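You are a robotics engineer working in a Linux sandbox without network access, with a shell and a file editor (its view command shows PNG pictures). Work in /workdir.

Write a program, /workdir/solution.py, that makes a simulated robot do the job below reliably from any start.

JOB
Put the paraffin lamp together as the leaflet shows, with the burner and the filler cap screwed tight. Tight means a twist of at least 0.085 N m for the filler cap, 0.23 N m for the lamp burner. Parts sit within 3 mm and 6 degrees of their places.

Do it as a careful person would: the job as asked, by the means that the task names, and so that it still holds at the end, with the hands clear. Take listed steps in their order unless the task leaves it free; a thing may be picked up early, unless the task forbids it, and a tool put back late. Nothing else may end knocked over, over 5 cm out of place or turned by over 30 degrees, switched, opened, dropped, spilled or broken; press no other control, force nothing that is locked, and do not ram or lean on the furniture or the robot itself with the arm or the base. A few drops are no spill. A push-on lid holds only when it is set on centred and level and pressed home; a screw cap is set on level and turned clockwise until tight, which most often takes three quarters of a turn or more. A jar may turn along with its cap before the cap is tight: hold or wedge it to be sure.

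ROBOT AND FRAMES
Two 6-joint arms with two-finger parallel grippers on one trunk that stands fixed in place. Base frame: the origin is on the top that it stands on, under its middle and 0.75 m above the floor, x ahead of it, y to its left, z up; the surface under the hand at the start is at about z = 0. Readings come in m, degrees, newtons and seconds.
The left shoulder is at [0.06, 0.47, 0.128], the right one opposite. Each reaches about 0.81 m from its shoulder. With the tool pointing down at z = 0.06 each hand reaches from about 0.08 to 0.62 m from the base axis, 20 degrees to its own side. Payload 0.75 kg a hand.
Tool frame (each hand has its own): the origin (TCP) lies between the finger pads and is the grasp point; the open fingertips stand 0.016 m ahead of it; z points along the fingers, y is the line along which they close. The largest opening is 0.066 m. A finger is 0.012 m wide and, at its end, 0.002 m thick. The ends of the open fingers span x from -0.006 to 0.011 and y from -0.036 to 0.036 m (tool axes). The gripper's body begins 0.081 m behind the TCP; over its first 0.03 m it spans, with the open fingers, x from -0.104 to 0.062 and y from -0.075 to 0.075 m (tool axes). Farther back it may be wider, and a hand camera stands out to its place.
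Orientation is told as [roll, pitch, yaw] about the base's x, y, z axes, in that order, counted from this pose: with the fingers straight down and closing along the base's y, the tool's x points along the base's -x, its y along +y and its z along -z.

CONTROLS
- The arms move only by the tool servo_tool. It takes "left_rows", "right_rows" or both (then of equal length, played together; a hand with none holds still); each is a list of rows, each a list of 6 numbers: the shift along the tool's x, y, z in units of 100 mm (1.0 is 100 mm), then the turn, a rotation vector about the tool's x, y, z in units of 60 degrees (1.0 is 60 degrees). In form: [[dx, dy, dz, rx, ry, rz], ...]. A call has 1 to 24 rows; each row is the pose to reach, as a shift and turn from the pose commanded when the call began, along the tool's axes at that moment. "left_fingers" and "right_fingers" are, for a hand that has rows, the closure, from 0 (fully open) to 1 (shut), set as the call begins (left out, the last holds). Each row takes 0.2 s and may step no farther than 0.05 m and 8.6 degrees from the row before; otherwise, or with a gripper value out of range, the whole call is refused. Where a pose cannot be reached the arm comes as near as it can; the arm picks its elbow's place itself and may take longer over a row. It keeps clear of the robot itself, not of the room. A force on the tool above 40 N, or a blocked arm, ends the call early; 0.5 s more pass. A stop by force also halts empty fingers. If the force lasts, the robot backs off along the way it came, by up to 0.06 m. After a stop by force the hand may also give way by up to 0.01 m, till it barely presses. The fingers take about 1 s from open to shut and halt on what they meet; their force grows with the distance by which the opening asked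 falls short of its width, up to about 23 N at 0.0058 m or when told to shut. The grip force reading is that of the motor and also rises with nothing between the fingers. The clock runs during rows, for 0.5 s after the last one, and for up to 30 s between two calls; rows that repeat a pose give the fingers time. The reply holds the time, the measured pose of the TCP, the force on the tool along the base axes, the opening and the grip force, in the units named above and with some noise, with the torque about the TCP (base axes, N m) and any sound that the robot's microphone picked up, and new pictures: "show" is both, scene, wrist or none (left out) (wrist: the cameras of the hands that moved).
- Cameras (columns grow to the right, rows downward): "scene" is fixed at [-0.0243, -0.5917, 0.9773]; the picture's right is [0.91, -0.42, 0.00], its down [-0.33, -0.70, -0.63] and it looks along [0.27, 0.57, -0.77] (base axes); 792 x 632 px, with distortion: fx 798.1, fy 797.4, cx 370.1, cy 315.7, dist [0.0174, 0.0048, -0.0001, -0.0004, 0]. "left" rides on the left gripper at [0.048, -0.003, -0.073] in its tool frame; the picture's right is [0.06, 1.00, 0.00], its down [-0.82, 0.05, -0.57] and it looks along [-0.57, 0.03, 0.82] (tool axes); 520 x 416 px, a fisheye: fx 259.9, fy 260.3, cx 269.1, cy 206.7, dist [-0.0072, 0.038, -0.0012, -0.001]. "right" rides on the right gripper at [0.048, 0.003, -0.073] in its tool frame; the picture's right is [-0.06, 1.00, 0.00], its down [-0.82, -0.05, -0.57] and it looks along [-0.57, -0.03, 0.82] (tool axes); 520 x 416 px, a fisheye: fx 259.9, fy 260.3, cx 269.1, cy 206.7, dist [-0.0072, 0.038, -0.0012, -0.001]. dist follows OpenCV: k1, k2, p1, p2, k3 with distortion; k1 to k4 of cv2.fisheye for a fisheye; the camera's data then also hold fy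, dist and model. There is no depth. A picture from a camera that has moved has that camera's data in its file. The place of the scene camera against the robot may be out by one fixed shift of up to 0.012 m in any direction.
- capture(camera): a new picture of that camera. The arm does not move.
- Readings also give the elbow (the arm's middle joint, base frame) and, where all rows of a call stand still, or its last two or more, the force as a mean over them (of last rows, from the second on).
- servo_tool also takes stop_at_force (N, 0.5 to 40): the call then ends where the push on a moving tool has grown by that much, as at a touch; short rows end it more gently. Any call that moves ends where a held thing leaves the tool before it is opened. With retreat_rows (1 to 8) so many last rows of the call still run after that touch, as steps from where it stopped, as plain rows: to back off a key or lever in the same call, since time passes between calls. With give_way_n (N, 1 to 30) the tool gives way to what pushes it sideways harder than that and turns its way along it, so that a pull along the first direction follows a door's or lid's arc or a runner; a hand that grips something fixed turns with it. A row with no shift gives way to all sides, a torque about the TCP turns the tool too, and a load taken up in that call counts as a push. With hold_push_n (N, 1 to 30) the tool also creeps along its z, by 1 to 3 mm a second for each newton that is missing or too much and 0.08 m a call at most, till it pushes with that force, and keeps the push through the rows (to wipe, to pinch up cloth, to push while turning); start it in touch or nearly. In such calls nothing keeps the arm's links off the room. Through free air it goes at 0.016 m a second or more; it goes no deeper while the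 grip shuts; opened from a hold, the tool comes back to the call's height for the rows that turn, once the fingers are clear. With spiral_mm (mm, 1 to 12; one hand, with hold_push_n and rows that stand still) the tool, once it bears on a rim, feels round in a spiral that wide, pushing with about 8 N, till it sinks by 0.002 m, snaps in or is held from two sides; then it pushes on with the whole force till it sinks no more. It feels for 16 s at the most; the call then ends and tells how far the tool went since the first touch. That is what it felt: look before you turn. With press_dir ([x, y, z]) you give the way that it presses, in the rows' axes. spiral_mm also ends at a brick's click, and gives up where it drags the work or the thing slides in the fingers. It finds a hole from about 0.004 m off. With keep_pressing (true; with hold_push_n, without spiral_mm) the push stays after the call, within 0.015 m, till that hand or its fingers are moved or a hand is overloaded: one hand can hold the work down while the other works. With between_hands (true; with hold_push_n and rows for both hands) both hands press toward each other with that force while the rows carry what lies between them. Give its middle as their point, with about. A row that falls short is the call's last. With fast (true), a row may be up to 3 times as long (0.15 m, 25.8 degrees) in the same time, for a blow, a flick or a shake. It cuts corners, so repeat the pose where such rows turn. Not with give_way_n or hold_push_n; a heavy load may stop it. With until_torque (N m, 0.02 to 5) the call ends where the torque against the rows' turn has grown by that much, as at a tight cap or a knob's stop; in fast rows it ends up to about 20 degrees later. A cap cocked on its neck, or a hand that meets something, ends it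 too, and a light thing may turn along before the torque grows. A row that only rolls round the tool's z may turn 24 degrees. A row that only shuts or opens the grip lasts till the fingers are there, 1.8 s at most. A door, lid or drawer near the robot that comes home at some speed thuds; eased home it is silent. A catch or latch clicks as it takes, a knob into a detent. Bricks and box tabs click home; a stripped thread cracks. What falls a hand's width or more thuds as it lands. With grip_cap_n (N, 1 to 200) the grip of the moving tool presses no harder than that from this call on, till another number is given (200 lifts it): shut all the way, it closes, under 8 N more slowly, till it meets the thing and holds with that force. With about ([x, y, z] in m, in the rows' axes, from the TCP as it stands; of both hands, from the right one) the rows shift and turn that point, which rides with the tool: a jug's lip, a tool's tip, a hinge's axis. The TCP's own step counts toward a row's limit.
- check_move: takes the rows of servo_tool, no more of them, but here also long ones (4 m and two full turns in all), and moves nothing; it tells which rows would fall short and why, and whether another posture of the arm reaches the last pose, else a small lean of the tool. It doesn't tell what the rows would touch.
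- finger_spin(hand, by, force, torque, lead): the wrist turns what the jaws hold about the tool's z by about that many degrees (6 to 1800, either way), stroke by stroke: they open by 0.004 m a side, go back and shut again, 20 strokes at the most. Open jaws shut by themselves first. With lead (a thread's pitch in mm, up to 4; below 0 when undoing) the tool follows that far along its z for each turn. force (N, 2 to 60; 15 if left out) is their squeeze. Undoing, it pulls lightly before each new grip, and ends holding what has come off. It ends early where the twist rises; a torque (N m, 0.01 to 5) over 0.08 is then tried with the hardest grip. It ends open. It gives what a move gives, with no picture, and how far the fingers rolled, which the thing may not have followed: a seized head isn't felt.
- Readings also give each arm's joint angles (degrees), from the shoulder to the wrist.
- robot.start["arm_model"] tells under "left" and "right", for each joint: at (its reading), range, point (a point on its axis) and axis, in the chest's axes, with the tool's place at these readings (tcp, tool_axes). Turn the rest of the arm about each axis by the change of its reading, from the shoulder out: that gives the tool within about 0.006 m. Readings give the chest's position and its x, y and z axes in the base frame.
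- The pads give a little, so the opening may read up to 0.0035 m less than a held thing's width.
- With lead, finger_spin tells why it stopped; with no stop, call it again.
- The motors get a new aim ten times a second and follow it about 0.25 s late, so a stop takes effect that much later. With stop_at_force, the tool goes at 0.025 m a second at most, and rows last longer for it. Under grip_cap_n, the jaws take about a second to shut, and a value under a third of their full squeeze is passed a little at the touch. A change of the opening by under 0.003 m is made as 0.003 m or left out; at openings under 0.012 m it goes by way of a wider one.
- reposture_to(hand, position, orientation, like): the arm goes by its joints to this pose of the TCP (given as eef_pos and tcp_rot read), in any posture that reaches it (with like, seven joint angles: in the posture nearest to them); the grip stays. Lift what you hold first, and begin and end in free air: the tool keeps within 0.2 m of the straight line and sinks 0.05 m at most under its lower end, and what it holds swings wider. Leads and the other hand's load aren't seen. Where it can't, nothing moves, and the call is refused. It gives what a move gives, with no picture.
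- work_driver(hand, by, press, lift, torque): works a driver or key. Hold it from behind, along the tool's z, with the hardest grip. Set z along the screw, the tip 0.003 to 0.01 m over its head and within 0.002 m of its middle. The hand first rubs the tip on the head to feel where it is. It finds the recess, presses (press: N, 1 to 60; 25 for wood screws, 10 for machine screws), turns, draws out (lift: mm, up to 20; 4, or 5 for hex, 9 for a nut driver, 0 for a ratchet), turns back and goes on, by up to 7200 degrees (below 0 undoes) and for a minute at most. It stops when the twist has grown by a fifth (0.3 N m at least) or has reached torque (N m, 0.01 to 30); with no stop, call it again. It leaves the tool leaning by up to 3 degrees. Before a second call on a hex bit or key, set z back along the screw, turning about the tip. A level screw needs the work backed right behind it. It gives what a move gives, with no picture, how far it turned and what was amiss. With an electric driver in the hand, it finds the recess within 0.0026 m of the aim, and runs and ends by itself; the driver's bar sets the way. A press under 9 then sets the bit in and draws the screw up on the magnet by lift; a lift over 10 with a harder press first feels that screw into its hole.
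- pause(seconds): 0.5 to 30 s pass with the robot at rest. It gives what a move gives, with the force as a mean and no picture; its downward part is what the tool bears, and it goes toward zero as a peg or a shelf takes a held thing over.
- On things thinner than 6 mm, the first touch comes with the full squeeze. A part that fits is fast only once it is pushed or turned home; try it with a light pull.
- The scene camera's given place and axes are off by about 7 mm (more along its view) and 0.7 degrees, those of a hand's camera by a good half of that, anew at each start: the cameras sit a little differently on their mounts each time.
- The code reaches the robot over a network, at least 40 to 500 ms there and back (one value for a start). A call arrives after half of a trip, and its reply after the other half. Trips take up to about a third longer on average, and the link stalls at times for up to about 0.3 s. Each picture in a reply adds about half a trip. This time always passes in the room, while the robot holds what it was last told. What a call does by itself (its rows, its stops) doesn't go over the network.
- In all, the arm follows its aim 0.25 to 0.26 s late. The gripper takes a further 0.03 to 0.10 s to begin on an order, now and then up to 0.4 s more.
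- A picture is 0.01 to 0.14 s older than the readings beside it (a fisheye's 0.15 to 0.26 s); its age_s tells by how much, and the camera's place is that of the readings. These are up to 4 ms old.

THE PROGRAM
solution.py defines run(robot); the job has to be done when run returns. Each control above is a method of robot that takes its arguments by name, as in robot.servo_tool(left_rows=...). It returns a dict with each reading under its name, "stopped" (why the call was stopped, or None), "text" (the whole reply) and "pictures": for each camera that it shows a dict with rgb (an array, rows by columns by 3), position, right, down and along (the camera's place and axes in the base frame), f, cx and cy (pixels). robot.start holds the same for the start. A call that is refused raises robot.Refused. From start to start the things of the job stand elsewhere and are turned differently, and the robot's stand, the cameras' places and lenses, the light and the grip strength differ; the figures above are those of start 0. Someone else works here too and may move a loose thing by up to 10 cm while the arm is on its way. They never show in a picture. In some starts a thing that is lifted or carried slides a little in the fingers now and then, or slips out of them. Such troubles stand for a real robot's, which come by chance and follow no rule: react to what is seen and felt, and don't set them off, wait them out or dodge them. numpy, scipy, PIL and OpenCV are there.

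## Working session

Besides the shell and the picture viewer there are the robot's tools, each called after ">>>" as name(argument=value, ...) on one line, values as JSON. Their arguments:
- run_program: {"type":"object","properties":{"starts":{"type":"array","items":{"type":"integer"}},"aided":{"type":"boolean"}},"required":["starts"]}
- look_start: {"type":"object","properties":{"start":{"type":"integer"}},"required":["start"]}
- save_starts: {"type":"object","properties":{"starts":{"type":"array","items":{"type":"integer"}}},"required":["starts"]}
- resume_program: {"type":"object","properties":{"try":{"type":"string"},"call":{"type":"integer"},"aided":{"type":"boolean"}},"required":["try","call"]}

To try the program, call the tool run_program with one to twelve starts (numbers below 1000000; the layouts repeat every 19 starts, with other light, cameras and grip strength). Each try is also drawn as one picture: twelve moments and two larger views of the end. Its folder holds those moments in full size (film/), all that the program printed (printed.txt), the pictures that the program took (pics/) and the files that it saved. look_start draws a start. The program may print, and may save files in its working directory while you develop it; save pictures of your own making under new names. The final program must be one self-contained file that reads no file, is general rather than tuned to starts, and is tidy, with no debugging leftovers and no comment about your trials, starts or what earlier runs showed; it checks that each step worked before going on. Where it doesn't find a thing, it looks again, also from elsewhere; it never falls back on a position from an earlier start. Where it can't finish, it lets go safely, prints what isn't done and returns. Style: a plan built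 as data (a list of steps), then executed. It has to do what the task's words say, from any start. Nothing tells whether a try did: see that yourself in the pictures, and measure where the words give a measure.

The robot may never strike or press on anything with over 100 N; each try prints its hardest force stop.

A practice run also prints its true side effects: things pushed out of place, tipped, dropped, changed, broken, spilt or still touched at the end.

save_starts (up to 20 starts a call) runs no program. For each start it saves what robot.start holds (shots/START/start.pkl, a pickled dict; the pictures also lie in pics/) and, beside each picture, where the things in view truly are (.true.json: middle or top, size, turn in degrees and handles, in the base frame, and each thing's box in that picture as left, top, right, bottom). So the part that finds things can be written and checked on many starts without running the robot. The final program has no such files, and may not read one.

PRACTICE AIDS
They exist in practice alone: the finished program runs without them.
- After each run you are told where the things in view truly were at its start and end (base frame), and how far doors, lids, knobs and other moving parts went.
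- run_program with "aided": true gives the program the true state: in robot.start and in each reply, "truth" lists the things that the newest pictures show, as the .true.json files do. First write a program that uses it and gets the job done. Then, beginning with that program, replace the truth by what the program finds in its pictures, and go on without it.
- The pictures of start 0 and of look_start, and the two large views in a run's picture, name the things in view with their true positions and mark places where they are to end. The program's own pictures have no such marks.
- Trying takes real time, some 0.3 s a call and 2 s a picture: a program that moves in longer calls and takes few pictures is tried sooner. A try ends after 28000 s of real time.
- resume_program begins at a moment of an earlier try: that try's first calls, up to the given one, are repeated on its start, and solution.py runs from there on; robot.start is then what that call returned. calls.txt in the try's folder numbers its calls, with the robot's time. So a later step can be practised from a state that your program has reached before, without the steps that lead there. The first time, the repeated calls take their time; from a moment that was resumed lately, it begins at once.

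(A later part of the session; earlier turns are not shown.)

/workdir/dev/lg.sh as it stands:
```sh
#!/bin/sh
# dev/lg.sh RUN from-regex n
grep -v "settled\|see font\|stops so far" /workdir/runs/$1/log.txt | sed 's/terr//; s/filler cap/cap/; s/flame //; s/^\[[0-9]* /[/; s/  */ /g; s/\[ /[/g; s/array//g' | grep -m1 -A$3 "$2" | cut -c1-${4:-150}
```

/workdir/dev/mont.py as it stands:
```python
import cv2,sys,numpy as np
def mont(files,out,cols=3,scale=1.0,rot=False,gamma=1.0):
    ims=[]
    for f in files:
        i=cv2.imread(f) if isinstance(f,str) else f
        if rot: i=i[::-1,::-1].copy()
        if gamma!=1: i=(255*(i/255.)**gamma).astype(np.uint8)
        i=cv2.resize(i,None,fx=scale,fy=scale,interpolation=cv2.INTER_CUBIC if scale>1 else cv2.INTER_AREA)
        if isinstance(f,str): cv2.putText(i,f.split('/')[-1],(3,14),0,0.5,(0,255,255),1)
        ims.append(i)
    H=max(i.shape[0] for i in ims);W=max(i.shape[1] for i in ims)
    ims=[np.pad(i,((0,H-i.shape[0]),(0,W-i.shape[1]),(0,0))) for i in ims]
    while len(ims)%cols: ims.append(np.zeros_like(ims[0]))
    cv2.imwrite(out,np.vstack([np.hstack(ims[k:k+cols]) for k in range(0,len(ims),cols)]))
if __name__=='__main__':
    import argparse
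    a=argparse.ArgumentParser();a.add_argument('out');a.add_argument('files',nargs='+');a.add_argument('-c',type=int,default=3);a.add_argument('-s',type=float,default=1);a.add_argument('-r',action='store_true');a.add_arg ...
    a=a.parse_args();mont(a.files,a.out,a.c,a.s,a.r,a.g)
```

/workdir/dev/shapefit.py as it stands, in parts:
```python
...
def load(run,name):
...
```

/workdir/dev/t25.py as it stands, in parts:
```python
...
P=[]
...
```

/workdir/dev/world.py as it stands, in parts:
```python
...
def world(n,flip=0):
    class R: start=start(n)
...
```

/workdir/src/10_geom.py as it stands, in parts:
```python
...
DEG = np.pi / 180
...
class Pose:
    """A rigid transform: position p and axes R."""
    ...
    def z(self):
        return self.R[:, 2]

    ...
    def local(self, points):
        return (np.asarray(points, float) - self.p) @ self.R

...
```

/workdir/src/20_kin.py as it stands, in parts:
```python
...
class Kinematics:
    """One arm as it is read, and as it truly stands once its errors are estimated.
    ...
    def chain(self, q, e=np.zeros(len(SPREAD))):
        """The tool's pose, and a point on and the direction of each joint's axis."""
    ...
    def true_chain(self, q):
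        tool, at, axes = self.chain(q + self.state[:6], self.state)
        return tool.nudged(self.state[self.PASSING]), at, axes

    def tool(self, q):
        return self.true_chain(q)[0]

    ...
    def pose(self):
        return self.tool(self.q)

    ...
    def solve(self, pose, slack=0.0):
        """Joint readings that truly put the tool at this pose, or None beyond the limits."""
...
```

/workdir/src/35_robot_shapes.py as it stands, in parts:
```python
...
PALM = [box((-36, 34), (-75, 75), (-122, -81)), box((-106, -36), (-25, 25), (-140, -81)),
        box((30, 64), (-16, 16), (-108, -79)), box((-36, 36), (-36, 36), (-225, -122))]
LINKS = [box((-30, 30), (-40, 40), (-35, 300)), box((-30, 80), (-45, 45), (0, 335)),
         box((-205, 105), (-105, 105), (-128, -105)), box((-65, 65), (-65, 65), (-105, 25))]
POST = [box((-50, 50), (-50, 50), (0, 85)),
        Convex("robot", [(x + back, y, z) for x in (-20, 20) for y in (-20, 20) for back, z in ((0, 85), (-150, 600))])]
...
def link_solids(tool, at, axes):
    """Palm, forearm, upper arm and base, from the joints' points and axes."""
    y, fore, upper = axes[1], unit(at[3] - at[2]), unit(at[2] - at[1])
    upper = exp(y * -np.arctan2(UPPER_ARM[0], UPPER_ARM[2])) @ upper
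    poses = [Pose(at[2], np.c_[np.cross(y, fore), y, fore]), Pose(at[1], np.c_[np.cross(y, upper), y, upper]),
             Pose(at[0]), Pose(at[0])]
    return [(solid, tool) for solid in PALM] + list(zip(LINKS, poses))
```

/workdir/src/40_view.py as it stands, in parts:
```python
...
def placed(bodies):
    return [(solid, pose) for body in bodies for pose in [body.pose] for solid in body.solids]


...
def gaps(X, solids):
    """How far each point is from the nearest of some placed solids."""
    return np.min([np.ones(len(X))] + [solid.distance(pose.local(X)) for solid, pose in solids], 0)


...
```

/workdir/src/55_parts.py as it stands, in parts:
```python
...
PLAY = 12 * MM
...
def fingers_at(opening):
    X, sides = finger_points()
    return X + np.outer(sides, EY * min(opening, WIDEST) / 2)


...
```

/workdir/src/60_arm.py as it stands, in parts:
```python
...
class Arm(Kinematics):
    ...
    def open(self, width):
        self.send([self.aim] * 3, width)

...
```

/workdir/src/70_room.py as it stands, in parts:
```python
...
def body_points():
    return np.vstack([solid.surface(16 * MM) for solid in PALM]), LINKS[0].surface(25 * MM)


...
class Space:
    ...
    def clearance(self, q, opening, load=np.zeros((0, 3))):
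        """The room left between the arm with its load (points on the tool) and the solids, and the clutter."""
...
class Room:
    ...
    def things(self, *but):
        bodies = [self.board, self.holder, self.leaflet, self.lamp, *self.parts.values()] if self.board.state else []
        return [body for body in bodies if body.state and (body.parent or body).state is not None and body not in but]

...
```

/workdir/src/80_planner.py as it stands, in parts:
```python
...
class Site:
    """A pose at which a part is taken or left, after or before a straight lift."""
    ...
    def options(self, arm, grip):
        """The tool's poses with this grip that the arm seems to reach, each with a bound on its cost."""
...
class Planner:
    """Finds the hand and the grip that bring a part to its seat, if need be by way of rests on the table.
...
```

```bash
cd /workdir && export OMP_NUM_THREADS=1; python3 dev/t60.py 17 "filler cap" | grep -v seat; ls shots/17/pics shots/3/pics
```

```text
17 filler cap [0.14 0.12 0.01] [-0.  0. -1.] font [0.29 0.09 0.01] {'filler cap': array([141., 123.]), 'wick': array([265., 360.]), 'burner': array([ 322., -106.]), 'flame spreader': array([460.,  43.]), 'shade ring': array([ 482., -168.]), 'chimney': array([ 58., 117.]), 'shade': array([380., 360.])}
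  start left h6 b-180 23 [ 2. 14. 33. 18.  3.] [182. 160. 200.] 0.1
  start left h6 b-169 22 [-1.  9. 33.  7. -1.] [168. 164. 204.] 0.2
  start left h6 b-158 22 [-0. 13. 33.  9.  1.] [168. 147. 183.] 0.3
  start left h6 b-146 20 [-1.  4. 33. 13. -0.] [104.  99.  94.] 0.8
  start left h6 b-135 19 [-0.  3. 33. 15. -0.] [65. 71. 55.] 0.9
  start left h6 b-124 16 [-1.  6. -6.  1. -1.] [17. 56. 16.] 1.7
  start left h6 b-112 12 [-21.  -1.  14.  -4. -15.] [50. 43. 55.] 2.4
  start left h6 b-101 9 [-42. -22. -24. -33. -39.] [116.  51.  91.] 2.3
  start left h6 b-90 6 [-61. -21. -61. -61. -61.] [137. 170. 210.] 2.4
  start left h6 b90 13 [-108.  -68. -108. -108. -108.] [108.  56. 108.] 2.3
  start left h6 b101 14 [-88. -49. -70. -79. -85.] [163. 222. 262.] 2.8
  start left h6 b112 14 [-64. -24. -30. -47. -58.] [157. 170. 210.] 1.3
  start left h6 b124 17 [-38.  -8.  -0. -13. -29.] [138. 122. 162.] 1.0
  start left h6 b135 20 [-10.   6.  29.   1.  -1.] [53. 49. 57.] 1.0
  start left h6 b146 22 [-0.  4. 33. 13. -0.] [80. 60. 57.] 0.8
  start left h6 b158 23 [-1.  8. 33.  5. -1.] [126. 111. 132.] 0.3
  start left h6 b169 23 [ 0. 13. 33. 14.  1.] [174. 154. 191.] 0.2
  start left h8 b-180 23 [ 2. 12. 33. 16.  3.] [182. 160. 200.] 0.1
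  start left h8 b-169 22 [-1.  5. 33.  7. -0.] [186. 168. 208.] 0.2
  start left h8 b-158 22 [-1. 13. 33.  7. -0.] [179. 167. 207.] 0.3
  start left h8 b-146 20 [-0.  1. 33. 11. -1.] [103.  99.  94.] 0.8
  start left h8 b-135 20 [-1.  4. 33. -0. -1.] [56. 82. 59.] 1.1
  start left h8 b-124 16 [-2.  4. -6. -0. -1.] [16. 56. 16.] 1.8
  start left h8 b-112 12 [-23.  -3.  11.  -6. -18.] [50. 40. 55.] 2.5
  start left h8 b-101 9 [-44. -38. -36. -36. -41.] [137. 161. 201.] 2.1
  start left h8 b-90 6 [-63. -23. -63. -63. -63.] [124. 118. 158.] 2.9
  start left h8 b90 13 [-111.  -71. -111. -111. -111.] [150. 170. 210.] 2.2
  start left h8 b101 14 [-90. -50. -73. -81. -87.] [136. 118. 158.] 1.8
  start left h8 b112 14 [-66. -26. -32. -49. -61.] [ 96.  71. 108.] 1.4
  start left h8 b124 17 [-40. -14. -16. -16. -32.] [163. 169. 209.] 1.0
  start left h8 b135 20 [-12.  -8.  17.  -3.  -9.] [146. 127. 167.] 0.7
  start left h8 b146 22 [-1.  1. 33. 11. -1.] [80. 60. 57.] 0.8
  start left h8 b158 23 [-1.  2. 33. 10. -1.] [110.  82.  88.] 0.3
  start left h8 b169 23 [-0. 11. 33. 12.  0.] [174. 152. 191.] 0.2
  start right h6 b-169 8 [-1.  9. 33.  7. -1.] [155. 382. 422.] 0.6
  start right h6 b-158 10 [-1. 10. 13.  7. -1.] [152. 383. 423.] 0.3
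  start right h6 b-146 10 [-1.  4.  3.  5. -1.] [228. 286. 326.] 0.4
  start right h6 b-135 8 [ -9.   4. -20.  -8.  -6.] [221. 246. 286.] 1.0
  start right h6 b-124 8 [-20. -20.  19. -10. -21.] [214. 199. 239.] 1.1
  start right h6 b-112 9 [-21. -20.   2. -12. -17.] [199. 175. 215.] 1.6
  start right h6 b-101 8 [-42. -20. -24. -33. -39.] [187. 164. 204.] 2.1
  start right h6 b-90 5 [-61. -50. -61. -61. -61.] [181. 284. 324.] 2.7
  start right h6 b90 7 [-108.  -68. -108. -108. -108.] [184. 181. 221.] 2.4
  start right h6 b101 8 [-88. -48. -70. -79. -85.] [187. 163. 203.] 1.9
  start right h6 b112 10 [-64. -24. -30. -47. -58.] [187. 170. 210.] 2.4
  start right h6 b124 8 [-38. -36. -37. -37. -36.] [163. 318. 358.] 1.2
  start right h6 b135 8 [-21. -21.  14. -15. -21.] [222. 230. 270.] 0.8
  start right h6 b146 10 [-5.  1. 33.  8. -4.] [230. 262. 302.] 0.5
  start right h6 b158 9 [-5.  4. 33.  8. -6.] [216. 294. 334.] 0.8
  start right h6 b169 7 [-2.  5. 33.  8. -1.] [161. 340. 380.] 0.2
  start right h8 b-169 8 [-1.  5. 33.  7. -0.] [148. 385. 425.] 0.3
  start right h8 b-158 10 [-0.  9. 12.  4. -1.] [151. 383. 423.] 0.3
  start right h8 b-146 10 [-1.  1.  2.  3. -1.] [228. 286. 326.] 0.4
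  start right h8 b-135 8 [-21. -20.  18. -14. -21.] [223. 233. 273.] 0.8
  start right h8 b-124 8 [-20. -21.  17. -12. -21.] [214. 199. 239.] 1.1
  start right h8 b-112 9 [-23. -20.  -1. -13. -18.] [199. 175. 215.] 1.6
  start right h8 b-101 7 [-44. -33. -27. -35. -41.] [192. 238. 278.] 2.0
  start right h8 b-90 5 [-63. -23. -63. -63. -63.] [188. 164. 204.] 3.1
  start right h8 b90 7 [-111.  -71. -111. -111. -111.] [209. 238. 278.] 2.9
  start right h8 b101 8 [-90. -50. -73. -81. -87.] [187. 350. 390.] 2.5
  start right h8 b112 10 [-66. -26. -32. -49. -61.] [186. 169. 209.] 1.6
  start right h8 b124 8 [-40. -21.  -2. -16. -32.] [213. 196. 236.] 1.1
  start right h8 b135 8 [-21. -21.  12. -17. -21.] [222. 230. 270.] 0.8
  start right h8 b146 10 [-6.  0. 33.  6. -4.] [230. 262. 302.] 0.5
  start right h8 b158 9 [-6.  2. 33.  7. -6.] [216. 294. 334.] 0.8
  start right h8 b169 7 [-1.  2. 33.  6. -0.] [162. 340. 380.] 0.2
shots/17/pics:
000_left.json
000_left.png
000_left.true.json
000_right.json
000_right.png
000_right.true.json
000_scene.json
000_scene.png
000_scene.true.json

shots/3/pics:
000_left.json
000_left.png
000_left.true.json
000_right.json
000_right.png
000_right.true.json
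000_scene.json
000_scene.png
000_scene.true.json
```

```bash
cd /workdir && cat > dev/t61.py <<'E'
from world import *
def terms(room,part,arm,tool,op):
    q=arm.solve(tool); chain=arm.true_chain(q); near=fingers_at(op); palm,fore=body_points(); lower,*own=link_solids(*chain)[len(PALM):]
    X=np.vstack([chain[0](near),chain[0](palm)]); out={'floor':X[:,2].min()}
    for nm,o in zip(('upper','plate','base'),own): out[nm]=gaps(X,[o]).min()
    for b in room.things(part): out[b.name]=gaps(X,placed([b])).min()
    out['post']=gaps(X,[(s,Pose()) for s in POST]).min()
    return {k:round(v*1e3) for k,v in out.items() if v<.03}
for n,name,b in ((3,'wick',-68),(17,'filler cap',-146),(17,'filler cap',-180),(13,'filler cap',0)):
    F=world(n); room=F.room; part=room.parts[name]; P=Planner(room,part); st=Site(P,part.pose); arm=room.arms[0]
    g=[g for g in part.grips if abs(np.arctan2(g.tool.z[0],-g.tool.z[2])/DEG-b)<2][0]
    print(n,name,part.pose.p,room.leaflet.pose.p,room.board.pose.p)
    L=[(P.spaces[arm].clearance(arm.solve(t),g.width+PLAY)[0],t) for c,t in st.options(arm,g)]
    for r,t in sorted(L,key=lambda x:-x[0])[:4]: print('   %.0f'%(r*1e3),t.z,t.R[:,1],terms(room,part,arm,t,g.width+PLAY))
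E
export OMP_NUM_THREADS=1; python3 dev/t61.py
```

```text
3 wick [0.16 0.32 0.01] [0.62 0.29 0.  ] [0.32 0.04 0.  ]
   -0 [ 0.38  0.46 -0.8 ] [0.   0.87 0.5 ] {'floor': 0, 'plate': 26}
   -1 [ 0.38  0.24 -0.89] [0.   0.97 0.26] {'floor': 5, 'upper': 20, 'plate': 21}
   -5 [ 0.38  0.65 -0.65] [0.   0.71 0.71] {'floor': -5, 'plate': 28, 'chimney': 17}
   -9 [ 0.38  0.   -0.92] [0. 1. 0.] {'floor': 11, 'upper': 10, 'plate': 15, 'base': 13}
17 filler cap [0.14 0.12 0.01] [0.61 0.39 0.  ] [0.32 0.09 0.  ]
   -1 [ 0.29 -0.47 -0.83] [ 0.85  0.53 -0.  ] {'floor': 4, 'board': 7, 'chimney': -1}
   -1 [-0.12 -0.54 -0.83] [ 0.97 -0.22 -0.  ] {'floor': 4, 'board': 3, 'font': 9, 'chimney': -1}
   -1 [ 0.26  0.49 -0.83] [-0.88  0.47  0.  ] {'floor': 4, 'board': 6, 'font': 23, 'chimney': -1, 'post': 12}
   -1 [ 0.41 -0.38 -0.83] [ 0.68  0.73 -0.  ] {'floor': 4, 'board': 10, 'chimney': -1}
17 filler cap [0.14 0.12 0.01] [0.61 0.39 0.  ] [0.32 0.09 0.  ]
   2 [-0.  0. -1.] [-0.22 -0.97 -0.  ] {'floor': 6, 'board': 15, 'font': 20, 'chimney': 2}
   2 [-0.  0. -1.] [ 0.03 -1.   -0.  ] {'floor': 6, 'board': 19, 'font': 18, 'chimney': 2}
   -0 [-0. -0. -1.] [ 0.29 -0.96 -0.  ] {'floor': 6, 'board': 15, 'font': 22, 'chimney': 0, 'post': 18}
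   -0 [-0.  0. -1.] [-0.68 -0.73  0.  ] {'floor': 6, 'board': 9, 'font': 22, 'chimney': 0, 'post': 29}
13 filler cap [0.19 0.37 0.01] [0.61 0.33 0.  ] [0.32 0.04 0.  ]
   -8 [ 0.  0. -1.] [0.09 1.   0.  ] {'floor': 15, 'upper': 22, 'plate': 16, 'base': 14, 'board': 3, 'shade': 20}
   -10 [ 0.  0. -1.] [-0.17  0.98  0.  ] {'floor': 15, 'upper': 12, 'plate': 13, 'base': 23, 'board': 3, 'shade': 20}
   -11 [ 0.  0. -1.] [0.34 0.94 0.  ] {'floor': 15, 'upper': 29, 'plate': 12, 'base': 11, 'board': 3, 'shade': 20}
   -12 [ 0.  0. -1.] [ 0.17 -0.98  0.  ] {'floor': 15, 'upper': 8, 'plate': 12, 'base': 16, 'board': 3}
```

View /workdir/shots/13/pics/000_scene.png

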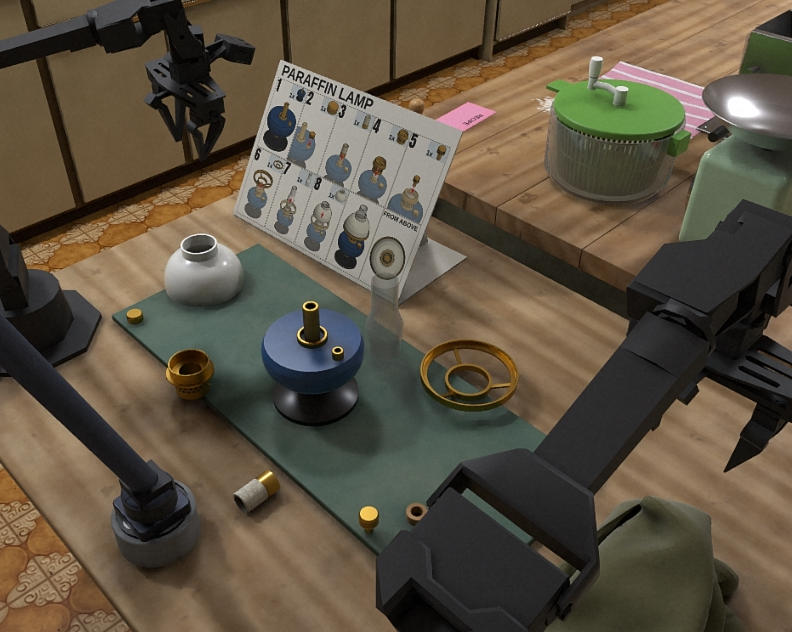

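```bash
cd /workdir && cat dev/x_wide.py; ls -t runs | head -12; ls -t dev | head -20; ls runs/027*/ runs/026*/ | head -40
```

```text
def run(robot):
    import pickle
    room = Room(robot); rnd = np.random.default_rng(0); out = []
    for arm in room.arms: arm.sync()
    room.locate()
    for arm in room.arms:
        n = 0
        while n < 70:
            target = room.lamp.pose.p + [rnd.uniform(-.05, .05), rnd.uniform(-.1, .1), 0.04]
            R = tool_axes(rnd.uniform(0, 360) * DEG, rnd.uniform(-10, 75) * DEG, rnd.uniform(-180, 180) * DEG)
            m = arm.camera.state
            q = arm.solve(Pose(target - R @ (m.p + m.z * rnd.uniform(.24, .4)), R))
            if q is None or (R @ m.z)[2] > -.35 or np.any(room.space(arm).clearance(q, WIDEST) < [25 * MM, 15 * MM]): continue
            try: room.go(arm, q)
            except Trouble as e: print(e); continue
            n += 1
            for k in range(1 + (n % 3 == 0)):
                if k:
                    try: arm.follow([arm.q - arm.way * 1.5 * DEG])
                    except Trouble: break
                robot.pause(seconds=.5)
                p = robot.capture(camera=arm.side)['pictures'][arm.side]
                out.append(dict(side=arm.side, q=arm.q, way=arm.way.copy(), pic=p, reply={k: v for k, v in arm.reply.items() if k not in ('pictures', 'truth')}, guess=(arm.camera.pose.p, arm.camera.pose.R), oq=room.other(arm).q, k=k))
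        room.visit(arm, PARK)
    P = lambda b: (b.pose.p, b.pose.R)
    pickle.dump(dict(start=robot.start, out=out, things={b.name: P(b) for b in room.things()}, state=[(a.state, a.camera.state.p, a.camera.state.R) for a in room.arms]), open('wide.pkl', 'wb'))
027_start1
027_start12
026_start7
026_start12
025_start5
025_start12
025_start3
025_start17
024_start3
023_start2
023_start4
023_start7
t61.py
t60.py
world.py
t54.py
t53.py
t52.py
t51.py
t50.py
t49.py
t48.py
t47.py
t46.py
t45.py
t44.py
x_wide.py
t43.py
calls.py
lg.sh
dbg.py
t42.py
runs/026_start12/:
calls.txt
film
film.png
pics
printed.txt
solution.py

runs/026_start7/:
calls.txt
film
film.png
pics
printed.txt
solution.py
wide.pkl

runs/027_start1/:
calls.txt
film
film.png
pics
printed.txt
solution.py
wide.pkl

runs/027_start12/:
calls.txt
film
film.png
pics
printed.txt
solution.py
wide.pkl
```

```bash
cd /workdir && ls dev | tr '\n' ' '; echo; grep -l check_move dev/* ; ls runs | tr '\n' ' '
```

```text
arm1.py base0.py calls.py collect.py dbg.py edge.py fitkin.py kin.py lg.sh lib.py mont.py moves.py nl.py plot.py reshape.py rp.py sf.py sf2.py shapefit.py shapes_try.py t1.py t10.py t11.py t12.py t13.py t14.py t2.py t20.py t21.py t22.py t23.py t24.py t25.py t26.py t27.py t28.py t29.py t3.py t30.py t31.py t32.py t33.py t34.py t35.py t36.py t37.py t38.py t4.py t40.py t41.py t42.py t43.py t44.py t45.py t46.py t47.py t48.py t49.py t5.py t50.py t51.py t52.py t53.py t54.py t6.py t60.py t61.py t7.py t8.py t9.py tags.py vis0.py world.py x1.py x2.py x3.py x_arm.py x_body.py x_cal0.py x_com.py x_fine.py x_wide.py y_survey.py 
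dev/x_body.py
002_start1 003_start0 004_start0 005_start0 006_start0 007_start0 008_start0 009_start0 010_start0 011_start0 012_start0 013_start0 014_start0 015_start0 016_start0 017_start0 017_start1 017_start2 017_start3 017_start4 017_start5 017_start6 017_start7 017_start8 017_start9 018_start10 018_start11 018_start12 018_start13 018_start14 018_start15 018_start16 018_start17 018_start18 019_start0 020_start0 021_start0 021_start1 021_start6 022_start1 023_start2 023_start3 023_start4 023_start7 024_start3 025_start12 025_start17 025_start3 025_start5 026_start12 026_start7 027_start1 027_start12 # NOTES (dev)
```

```bash
cd /workdir && cat dev/x_body.py; echo ------; cat dev/t41.py dev/t42.py | cut -c1-260; ls -la runs/024_start3 runs/022_start1
```

```text
def run(robot):
    import pickle
    room = Room(robot); rnd = np.random.default_rng(0); out = []
    for arm in room.arms: arm.sync()
    for arm in room.arms:
        room.visit(arm, PARK)
    for i in range(1200):
        arm = room.arms[i % 2]
        while True:
            p = np.array([rnd.uniform(-0.05, 0.3), rnd.uniform(-0.1, 0.5), rnd.uniform(0.0, 0.12)]) * arm.mirror
            R = tool_axes(rnd.uniform(0, 360) * DEG, rnd.uniform(-70, 70) * DEG, rnd.uniform(-30, 30) * DEG)
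            q = arm.solve_read(Pose(p, R))
            if q is not None and np.all(q > LOW + 3 * DEG) and np.all(q < HIGH - 3 * DEG): break
        path = np.linspace(arm.aim, q, 13)[1:]
        start = arm.read(arm.aim).inv()
        rows = [np.r_[s.p * 10, log(s.R) / DEG / 60].tolist() for s in (start * arm.read(a) for a in path)]
        try: t = robot.check_move(**{arm.side + '_rows': rows})['text']
        except robot.Refused as e: t = 'REFUSED ' + str(e)
        out.append((arm.side, path, t))
        if i < 6: print(t[:600])
    pickle.dump(out, open('body.pkl', 'wb'))
------
import sys,pickle; sys.path.insert(0,'.')
import numpy as np, solution as S
from solution import *
np.set_printoptions(precision=0,suppress=True,linewidth=180)
R=np.load('tmp/body.npy'); F=[]
palm,fore=body_points(); X0=np.vstack([fingers_at(.066),palm])
for r in R:
    left=r[1]>0
    K=Kinematics(np.array([.06,.47 if left else -.47,.128]),np.array([-1,1,1,-1,1,-1.]) if left else np.ones(6))
    q=r[14:20]; ch=K.chain(q); X=ch[0](X0); L=link_solids(*ch)[len(PALM):]
    F.append([gaps(X,[(s,Pose()) for s in POST]).min(),gaps(X,L[1:2]).min(),gaps(X,L[2:3]).min(),gaps(X,L[3:4]).min(),X[:,2].min(),ch[0](palm)[:,2].min(), gaps(L[0][1](fore),[(s,Pose()) for s in POST]).min()])
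F=np.array(F)*1000; np.save('tmp/bodyF.npy',F); b=R[:,0]>0
for i,n in enumerate('post upper plate base zmin palmz forepost'.split()): print(n,'bad',np.percentile(F[b,i],[0,10,50,90,100]),'good',np.percentile(F[~b,i],[0,.1,1,5]))
rest=b&(F[:,0]>8)&(F[:,1:4].min(1)>8)&(F[:,6]>8)
print(rest.sum()); print(np.c_[R[rest,1:11]*1000,R[rest,14:20]/DEG,F[rest]][:60])
import sys,pickle; sys.path.insert(0,'.')
import numpy as np, solution as S
from solution import *
np.set_printoptions(precision=0,suppress=True,linewidth=180,threshold=10**6)
R=np.load('tmp/body.npy'); F=np.load('tmp/bodyF.npy'); b=R[:,0]>0
m=np.minimum(F[:,:4].min(1),F[:,6])
for lo,hi in pairwise([-50,-20,-10,0,5,10,15,20,30,40,60,100]):
    s=(m>=lo)&(m<hi); print(lo,hi,s.sum(),b[s].sum())
rest=b&(m>15)
print(np.c_[R[rest,1],R[rest,2:11]*1000,R[rest,14:20]/DEG,F[rest]].round().astype(int))
print()
G=F[:,[0,1,2,3,6]]
for i,n in enumerate('post upper plate base forepost'.split()):
    own=(G.argmin(1)==i)
    print(n,[(lo,int((own&(m>=lo)&(m<hi)).sum()),int((b&own&(m>=lo)&(m<hi)).sum())) for lo,hi in pairwise([-50,-10,0,5,10,15,20,25,30,40])])
K=Kinematics(np.array([.06,.47,.128]),np.array([-1,1,1,-1,1,-1.])); q=np.array([107.1,-4.8,148.9,-31.5,64.7,-50.6])*DEG
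palm,fore=body_points(); X0=np.vstack([fingers_at(.066),palm]); ch=K.chain(q); X=ch[0](X0); L=link_solids(*ch)[len(PALM):]
print([gaps(X,[l]).min()*1000 for l in L[1:]])
runs/022_start1:
total 1336
drwxr-xr-x  4 agent agent    4096 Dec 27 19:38 .
drwxr-xr-x 55 agent agent    4096 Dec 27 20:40 ..
-rw-r--r--  1 agent agent    4507 Jan  1  1970 calls.txt
drwxr-xr-x  2 agent agent    4096 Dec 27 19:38 film
-rw-r--r--  1 agent agent 1143085 Jan  1  1970 film.png
-rw-r--r--  1 agent agent   99287 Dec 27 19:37 fine.pkl
drwxr-xr-x  2 agent agent    4096 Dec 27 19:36 pics
-rw-r--r--  1 agent agent       0 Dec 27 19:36 printed.txt
-rw-r--r--  1 agent agent   90852 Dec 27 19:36 solution.py

runs/024_start3:
total 2072
drwxr-xr-x  4 agent agent    4096 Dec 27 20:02 .
drwxr-xr-x 55 agent agent    4096 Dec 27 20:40 ..
-rw-r--r--  1 agent agent  848897 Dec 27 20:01 body.pkl
-rw-r--r--  1 agent agent   27591 Jan  1  1970 calls.txt
drwxr-xr-x  2 agent agent    4096 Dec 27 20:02 film
-rw-r--r--  1 agent agent 1123930 Jan  1  1970 film.png
drwxr-xr-x  2 agent agent    4096 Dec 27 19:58 pics
-rw-r--r--  1 agent agent     280 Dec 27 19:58 printed.txt
-rw-r--r--  1 agent agent   91231 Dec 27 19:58 solution.py
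```

```bash
cd /workdir && cat > dev/t62.py <<'E'
from nl import *
from scipy.optimize import minimize
R=np.load('tmp/body.npy'); print(R.shape,(R[:,0]>0).sum())
out=pickle.load(open('runs/024_start3/body.pkl','rb')); print(out[3][2][:900])
palm,fore=body_points(); F0=fingers_at(.066); X0=np.vstack([F0,palm])
F=np.load('tmp/bodyF.npy'); near=(F[:,1:4].min(1)<60)&(F[:,0]>25)&(F[:,6]>25)&(F[:,4]>0)
R=R[near];F=F[near]; b=R[:,0]>0; print(len(R),b.sum())
XB=[];XU=[]
for r in R:
    left=r[1]>0
    K=Kinematics(np.array([.06,.47 if left else -.47,.128]),np.array([-1,1,1,-1,1,-1.]) if left else np.ones(6))
    ch=K.chain(r[14:20]); X=ch[0](X0); L=link_solids(*ch)[len(PALM):]
    XB.append((X-K.shoulder*[1,1,0])*1e3); XU.append(L[1][1].local(X)*1e3)
XB=np.array(XB);XU=np.array(XU); np.savez('tmp/own.npz',XB=XB,XU=XU,b=b,nf=len(F0),q=R[:,14:20],F=F)
own=F[:,1:4].argmin(1)
for i in np.flatnonzero((own>0)&(F[:,1:4].min(1)<25)&(F[:,1]>25))[:70]:
    d=gaps(XB[i]/1e3-[0,0,.128],[(LINKS[2],Pose()),(LINKS[3],Pose())]); j=d.argmin()
    print(int(b[i]),F[i,1:4].round(),XB[i,j].round(),'finger' if j<len(F0) else 'palm',(X0[j]*1e3).round())
E
export OMP_NUM_THREADS=1; python3 dev/t62.py
```

```text
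(12013, 32) 318
every row is in reach
1728 186
0 [38. 56. 24.] [ 89.  89. 172.] finger [ 30. -61. -54.]
0 [ 31. 128.  15.] [ 79.  80. 160.] finger [ 9. 38. 10.]
0 [32. 25. 24.] [ 89. -85. 160.] palm [  11.  -75. -108.]
0 [ 38. 108.  25.] [ 89.  87. 178.] finger [-20. -54. -33.]
0 [26. 88. 17.] [ 62.  82. 166.] finger [-24. -61. -43.]
0 [29. 77. 24.] [-41. -86. 177.] palm [ 64. -16. -89.]
0 [28. 58.  4.] [-54. -69. 154.] palm [ 64. -16. -89.]
1 [36. 41. 16.] [-77.  81.  83.] finger [11. 42. -0.]
0 [36. 40. 23.] [ 87. -88.  89.] finger [-9. 42. -4.]
0 [45. 23. 39.] [-32. 127.  46.] finger [11. 42. -0.]
1 [26.  2. 16.] [-51. 107.  24.] finger [ 1. 44. -4.]
0 [29. 33. 23.] [ 88. -54. 127.] palm [  34.   75. -122.]
0 [26. 82. 18.] [ 68.  83. 164.] finger [ 30.  61. -54.]
0 [26. 93. 20.] [ 85.  82. 169.] finger [ 12.  52. -24.]
1 [44. 15. 17.] [ 69. -88.  38.] finger [-2. 33. 16.]
0 [51. 20. 31.] [ 83. 119.  43.] finger [ -2. -33.  16.]
0 [35.  4. 22.] [ 54. 109.  25.] finger [ -2. -36.  16.]
0 [27. 56. 18.] [ 83.  78. 155.] palm [  64.   16. -108.]
0 [29. 47. 10.] [ 71.  75. 132.] palm [  64.   16. -108.]
1 [ 27.  -3. -14.] [ 51.  50. 131.] palm [  64.    5. -108.]
0 [ 28. 118.  21.] [ 86.  86. 159.] finger [ 11. -42.  -0.]
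0 [ 27. 137.  20.] [ 62.  85. 170.] finger [  2. -40.   6.]
0 [ 32. 115.  18.] [ 83.  82. 164.] finger [ 9. 38. 10.]
0 [30. 86. 16.] [ 81. -80. 164.] finger [ 19. -56. -38.]
1 [30. 39. 16.] [ 79.  81. 110.] finger [ 20. -61. -43.]
0 [44. 18. 49.] [-18. 121.  41.] finger [-2. 36. 16.]
1 [27.  2. 25.] [-27.  97.  25.] finger [-2. 36. 16.]
0 [66. 20. 54.] [ 98. 125.  38.] finger [ -2. -36.  16.]
0 [ 39. 111.  21.] [ 86. -81. 174.] finger [ 15. -49. -22.]
1 [35. 25. 32.] [ 129. -105.   48.] finger [-2. 33. 16.]
0 [52. 21. 48.] [119.  72.  44.] finger [ -2. -36.  16.]
0 [39.  8. 22.] [93. 84. 31.] finger [ -2. -33.  16.]
1 [26. 13. 15.] [-40. -98.  36.] finger [ -2. -33.  16.]
0 [ 32. 129.  21.] [ 86. -85. 174.] finger [12. 36. -6.]
0 [36. 58. 25.] [ 87.  67. 178.] palm [ 34.  75. -81.]
0 [69. 22. 50.] [123. -98.  45.] finger [ -2. -33.  16.]
0 [60.  3. 28.] [ 96. -98.  26.] finger [ -2. -36.  16.]
1 [ 46. -11.  22.] [ 74. -92.  12.] finger [ -3. -34.  11.]
0 [41. 46. 21.] [ 81. -86. 169.] palm [ 34.  75. -89.]
0 [67. 23. 56.] [ 114. -122.   46.] finger [ 7. 36. 16.]
0 [57. 13. 53.] [  88. -118.   25.] finger [ 7. 36. 16.]
0 [45.  2. 42.] [  65. -107.    7.] finger [ 7. 36. 16.]
1 [26. 15. 31.] [ -29. -108.   38.] finger [ -2. -33.  16.]
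0 [32. 70. 23.] [88. 57. 99.] finger [ 7. 36. 16.]
0 [34. 41. 19.] [ 84. -84. 122.] finger [  6. -48. -14.]
0 [37. 42. 22.] [ 80. -85. 175.] palm [  64.    5. -108.]
0 [31. 39. 16.] [ 77. -81. 156.] palm [  64.   16. -108.]
0 [ 25. 109.  17.] [ 81. -76. 170.] finger [ 12. -52. -24.]
0 [35. 21. 30.] [ 63. 124.  44.] finger [ -2. -33.  16.]
1 [40. 16. 17.] [115. 121.   5.] finger [ 7. 33. 16.]
0 [ 25. 100.  24.] [ 89.  57. 176.] finger [ 18.  56. -32.]
0 [40. 50. 24.] [ 89.  80. 170.] palm [ 64.  -5. -89.]
0 [30. 28. 14.] [ 79.  71. 166.] palm [  64.  -16. -108.]
0 [32. 15.  3.] [ 63.  68. 143.] palm [  64.  -16. -108.]
0 [85. 20. 60.] [125.  90.  41.] finger [ 7. 36. 16.]
1 [42. 23. 21.] [-86.  60.  54.] finger [ 7. 33. 16.]
0 [33. 80. 24.] [-74.  89. 167.] finger [ 18.  56. -32.]
0 [28. 71. 24.] [-77. -89. 168.] palm [ 11.  75. -81.]
1 [34. 34. 24.] [-61. -89.  63.] finger [ 7. 36. 16.]
0 [35. 22. 39.] [ -55. -126.   45.] finger [  7. -36.  16.]
0 [41. 17. 28.] [121. 122.  31.] finger [-4. 38. 11.]
0 [34.  5. 21.] [106. 110.  27.] finger [ 4. 44. -4.]
0 [69. 10. 50.] [115. -68.  25.] finger [ 7. 33. 16.]
0 [35. 56. 22.] [ 87. -80. 158.] finger [-15. -61. -45.]
0 [34. 21. 27.] [ -40. -119.   44.] finger [-2. 36. 16.]
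0 [30. 24. 33.] [ -22. -128.   47.] finger [ 2. 38. 11.]
0 [ 27. 128.  15.] [ 80. -75. 157.] finger [ 7. 33. 16.]
0 [26. 83. 17.] [ 64. -82. 141.] palm [  34.  -75. -122.]
1 [41. 16. 45.] [118. -21.  39.] finger [ -2. -36.  16.]
0 [44. 20. 44.] [ 106. -125.   43.] finger [ 14. -49. -16.]
```

```bash
cd /workdir && cat > dev/t63.py <<'E'
import numpy as np
from scipy.spatial import ConvexHull
from scipy.optimize import minimize
np.set_printoptions(precision=1,suppress=True,linewidth=200)
D=np.load('tmp/own.npz'); XB,XU,b=D['XB'].astype('f4'),D['XU'].astype('f4'),D['b']
keepB=np.argsort(np.hypot(np.hypot(XB[...,0]+20,XB[...,1]),(XB[...,2]-30)*.9),1)[:,:260]; XB=np.take_along_axis(XB,keepB[...,None],1)
def hull(p):
    a,bb,c,h,r,H,xb,yb=p[:8]
    C=[(x,s*y,z) for x,y in ((a,bb-c),(a-c,bb),(-(a-c),bb),(-xb,yb)) for s in(-1,1) for z in(0,h)]
    C+=[(r*np.cos(t),r*np.sin(t),H) for t in np.arange(8)*np.pi/4+np.pi/8]+[(-xb,s*yb,H) for s in (-1,1)]
    return np.unique(ConvexHull(C).equations.round(4),axis=0).astype('f4')
def dist(p):
    E=hull(p); d1=(XB@E[:,:3].T+E[:,3]).max(2).min(1)
    r2,H2=p[8:10]; d2=np.maximum(np.hypot(XB[...,0],XB[...,1])-r2,XB[...,2]-H2).min(1)
    x0,x1,y,z0,z1=p[10:15]; d3=np.maximum(np.maximum(np.maximum(x0-XU[...,0],XU[...,0]-x1),abs(XU[...,1])-y),np.maximum(z0-XU[...,2],XU[...,2]-z1)).min(1)
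    return np.c_[d1,d2,d3]
p0=np.array([105,105,50,15,65,79,200,50,65,150,-30,80,45,0,335.])
def loss(p):
    d=dist(p).min(1)-10; return np.logaddexp(0,np.where(b,d,-d)/3).clip(0,6).sum()+((p-p0)**2).sum()/30**2
p=p0.copy(); L=loss(p); rnd=np.random.default_rng(0)
for it in range(1500):
    t=p+rnd.normal(size=len(p))*(rnd.random(len(p))<.2)*rnd.choice([2,5,12]); l=loss(t)
    if l<L: p,L=t,l
print(p,L); d=dist(p); m=d.min(1)
for i in range(3):
    own=d.argmin(1)==i; print(i,[(lo,int((own&(m>=lo)&(m<hi)).sum()),int((b&own&(m>=lo)&(m<hi)).sum())) for lo,hi in zip([-99,0,5,10,15,20,25,30,40],[0,5,10,15,20,25,30,40,200])])
E
export OMP_NUM_THREADS=2; time python3 dev/t63.py
```

```text
[101.7  99.   57.9  71.1  55.5  96.5 177.8   3.7  22.8 142.  -25.7  67.5 -23.9   3.7 335. ] 147.4972618080276
0 [(-99, 74, 71), (0, 45, 39), (5, 41, 29), (10, 56, 19), (15, 56, 4), (20, 64, 1), (25, 68, 0), (30, 114, 0), (40, 412, 0)]
1 [(-99, 11, 11), (0, 4, 3), (5, 8, 4), (10, 8, 2), (15, 9, 2), (20, 12, 1), (25, 1, 0), (30, 3, 0), (40, 2, 0)]
2 [(-99, 0, 0), (0, 0, 0), (5, 0, 0), (10, 0, 0), (15, 0, 0), (20, 40, 0), (25, 48, 0), (30, 97, 0), (40, 555, 0)]
real	1m16.064s
user	1m6.615s
sys	0m9.589s
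```

```bash
cd /workdir && cat > dev/t64.py <<'E'
import numpy as np
np.set_printoptions(precision=1,suppress=True,linewidth=200)
D=np.load('tmp/own.npz'); XB,XU,b,nf=D['XB'].astype('f4'),D['XU'].astype('f4'),D['b'],int(D['nf'])
keepB=np.argsort(np.hypot(np.hypot(XB[...,0]+20,XB[...,1]),(XB[...,2]-50)*.9),1)[:,:200]; XB=np.take_along_axis(XB,keepB[...,None],1); isf=keepB<nf
def rbox(p):
    x0,x1,y,z1,rr=p[:5]
    q=np.stack([np.maximum(x0-XB[...,0],XB[...,0]-x1),abs(XB[...,1])-y,XB[...,2]-z1],-1)
    return np.sqrt((np.maximum(q,0)**2).sum(-1))+np.minimum(q.max(-1),0)-rr
def cyl(p):
    x0,r,z1,rr=p[:4]; q=np.stack([np.hypot(XB[...,0]-x0,XB[...,1])-r,XB[...,2]-z1],-1)
    return np.sqrt((np.maximum(q,0)**2).sum(-1))+np.minimum(q.max(-1),0)-rr
def tur(p): return np.maximum(np.hypot(XB[...,0],XB[...,1])-p[-3],XB[...,2]-p[-2])
for name,f,p0 in (('rbox',rbox,[-100,70,70,50,35,40,150,0]),('cyl',cyl,[0,90,60,20,40,150,0])):
    p0=np.array(p0,float)
    def dist(p): return np.c_[(f(p)+p[-1]*isf).min(1),(tur(p)+p[-1]*isf).min(1)]
    def loss(p):
        d=dist(p).min(1); return np.logaddexp(0,np.where(b,d,-d)/3).clip(0,6).sum()+((p-p0)**2).sum()/50**2
    p=p0.copy(); L=loss(p); rnd=np.random.default_rng(0)
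    for it in range(1500):
        t=p+rnd.normal(size=len(p))*(rnd.random(len(p))<.4)*rnd.choice([1,3,10]); l=loss(t)
        if l<L: p,L=t,l
    print(name,p,L); d=dist(p); m=d.min(1)
    for i in range(2):
        own=d.argmin(1)==i; print(i,[(lo,int((own&(m>=lo)&(m<hi)).sum()),int((b&own&(m>=lo)&(m<hi)).sum())) for lo,hi in zip([-99,-10,-5,0,5,10,15,20],[-10,-5,0,5,10,15,20,200])])
E
export OMP_NUM_THREADS=1; time python3 dev/t64.py
```

```text
rbox [-58.4  51.7  47.8  48.7  44.   22.2 141.7 -12.3] 172.23976808265448
0 [(-99, 77, 75), (-10, 35, 28), (-5, 41, 24), (0, 54, 22), (5, 55, 7), (10, 49, 3), (15, 64, 3), (20, 1015, 0)]
1 [(-99, 10, 10), (-10, 4, 3), (-5, 8, 5), (0, 11, 4), (5, 9, 2), (10, 12, 0), (15, 11, 0), (20, 273, 0)]
cyl [ -2.2  90.2  64.7  18.4  48.2 125.6  -7.4] 136.904836879247
0 [(-99, 56, 55), (-10, 35, 31), (-5, 43, 34), (0, 47, 8), (5, 42, 7), (10, 57, 1), (15, 57, 0), (20, 767, 0)]
1 [(-99, 20, 20), (-10, 11, 8), (-5, 18, 10), (0, 23, 9), (5, 9, 1), (10, 21, 1), (15, 22, 1), (20, 500, 0)]
real	1m18.620s
user	1m17.791s
sys	0m0.120s
```

```bash
cd /workdir && dev/lg.sh 025_start17 "LOCATED|CARRY|cap|chimney|LET" 30 200; ls runs/025_start17/ov | head -30; python3 - <<'E'
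import json
d=json.load(open('/workdir/shots/17/pics/000_scene.true.json')); 
for t in (d['things'] if isinstance(d,dict) else d): print({k:v for k,v in t.items() if k in('name','centre','size','yaw','tilt')})
E
```

```text
001_survey.jpg
002_survey.jpg
003_survey.jpg
004_survey.jpg
005_survey.jpg
{'name': 'round wick', 'centre': [0.265, 0.36, 0.039], 'size': [0.03, 0.03, 0.053], 'yaw': 149.0, 'tilt': 0}
{'name': 'flame spreader', 'centre': [0.46, 0.043, 0.03], 'size': [0.024, 0.024, 0.035], 'yaw': 15.0, 'tilt': 0}
{'name': 'shade ring', 'centre': [0.482, -0.168, 0.023], 'size': [0.141, 0.141, 0.028], 'yaw': -120.0, 'tilt': 17}
{'name': 'lamp chimney', 'centre': [0.058, 0.117, 0.026], 'size': [0.058, 0.055, 0.134], 'yaw': -82.0, 'tilt': 96}
{'name': 'opal lamp shade', 'centre': [0.38, 0.36, 0.052], 'size': [0.132, 0.129, 0.08], 'yaw': -90.0, 'tilt': 0}
{'name': 'filler cap', 'centre': [0.141, 0.123, 0.007], 'size': [0.025, 0.025, 0.014], 'yaw': 167.0, 'tilt': 180}
{'name': 'lamp burner', 'centre': [0.322, -0.106, 0.037], 'size': [0.068, 0.07, 0.05], 'yaw': 175.0, 'tilt': 0}
{'name': 'lamp font', 'centre': [0.29, 0.09, 0.095], 'size': [0.142, 0.142, 0.165], 'yaw': -90.0, 'tilt': 0}
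{'name': 'khaki shorts', 'centre': [0.341, -0.424, 0.034]}
{'name': 'lamp board', 'centre': [0.32, 0.09, 0.012], 'size': [0.74, 0.3, 0.024], 'yaw': -90.0, 'tilt': 0}
{'name': 'paraffin lamp leaflet', 'centre': [0.609, 0.389, 0.133], 'size': [0.42, 0.193, 0.265], 'yaw': -83.0, 'tilt': 0}
```

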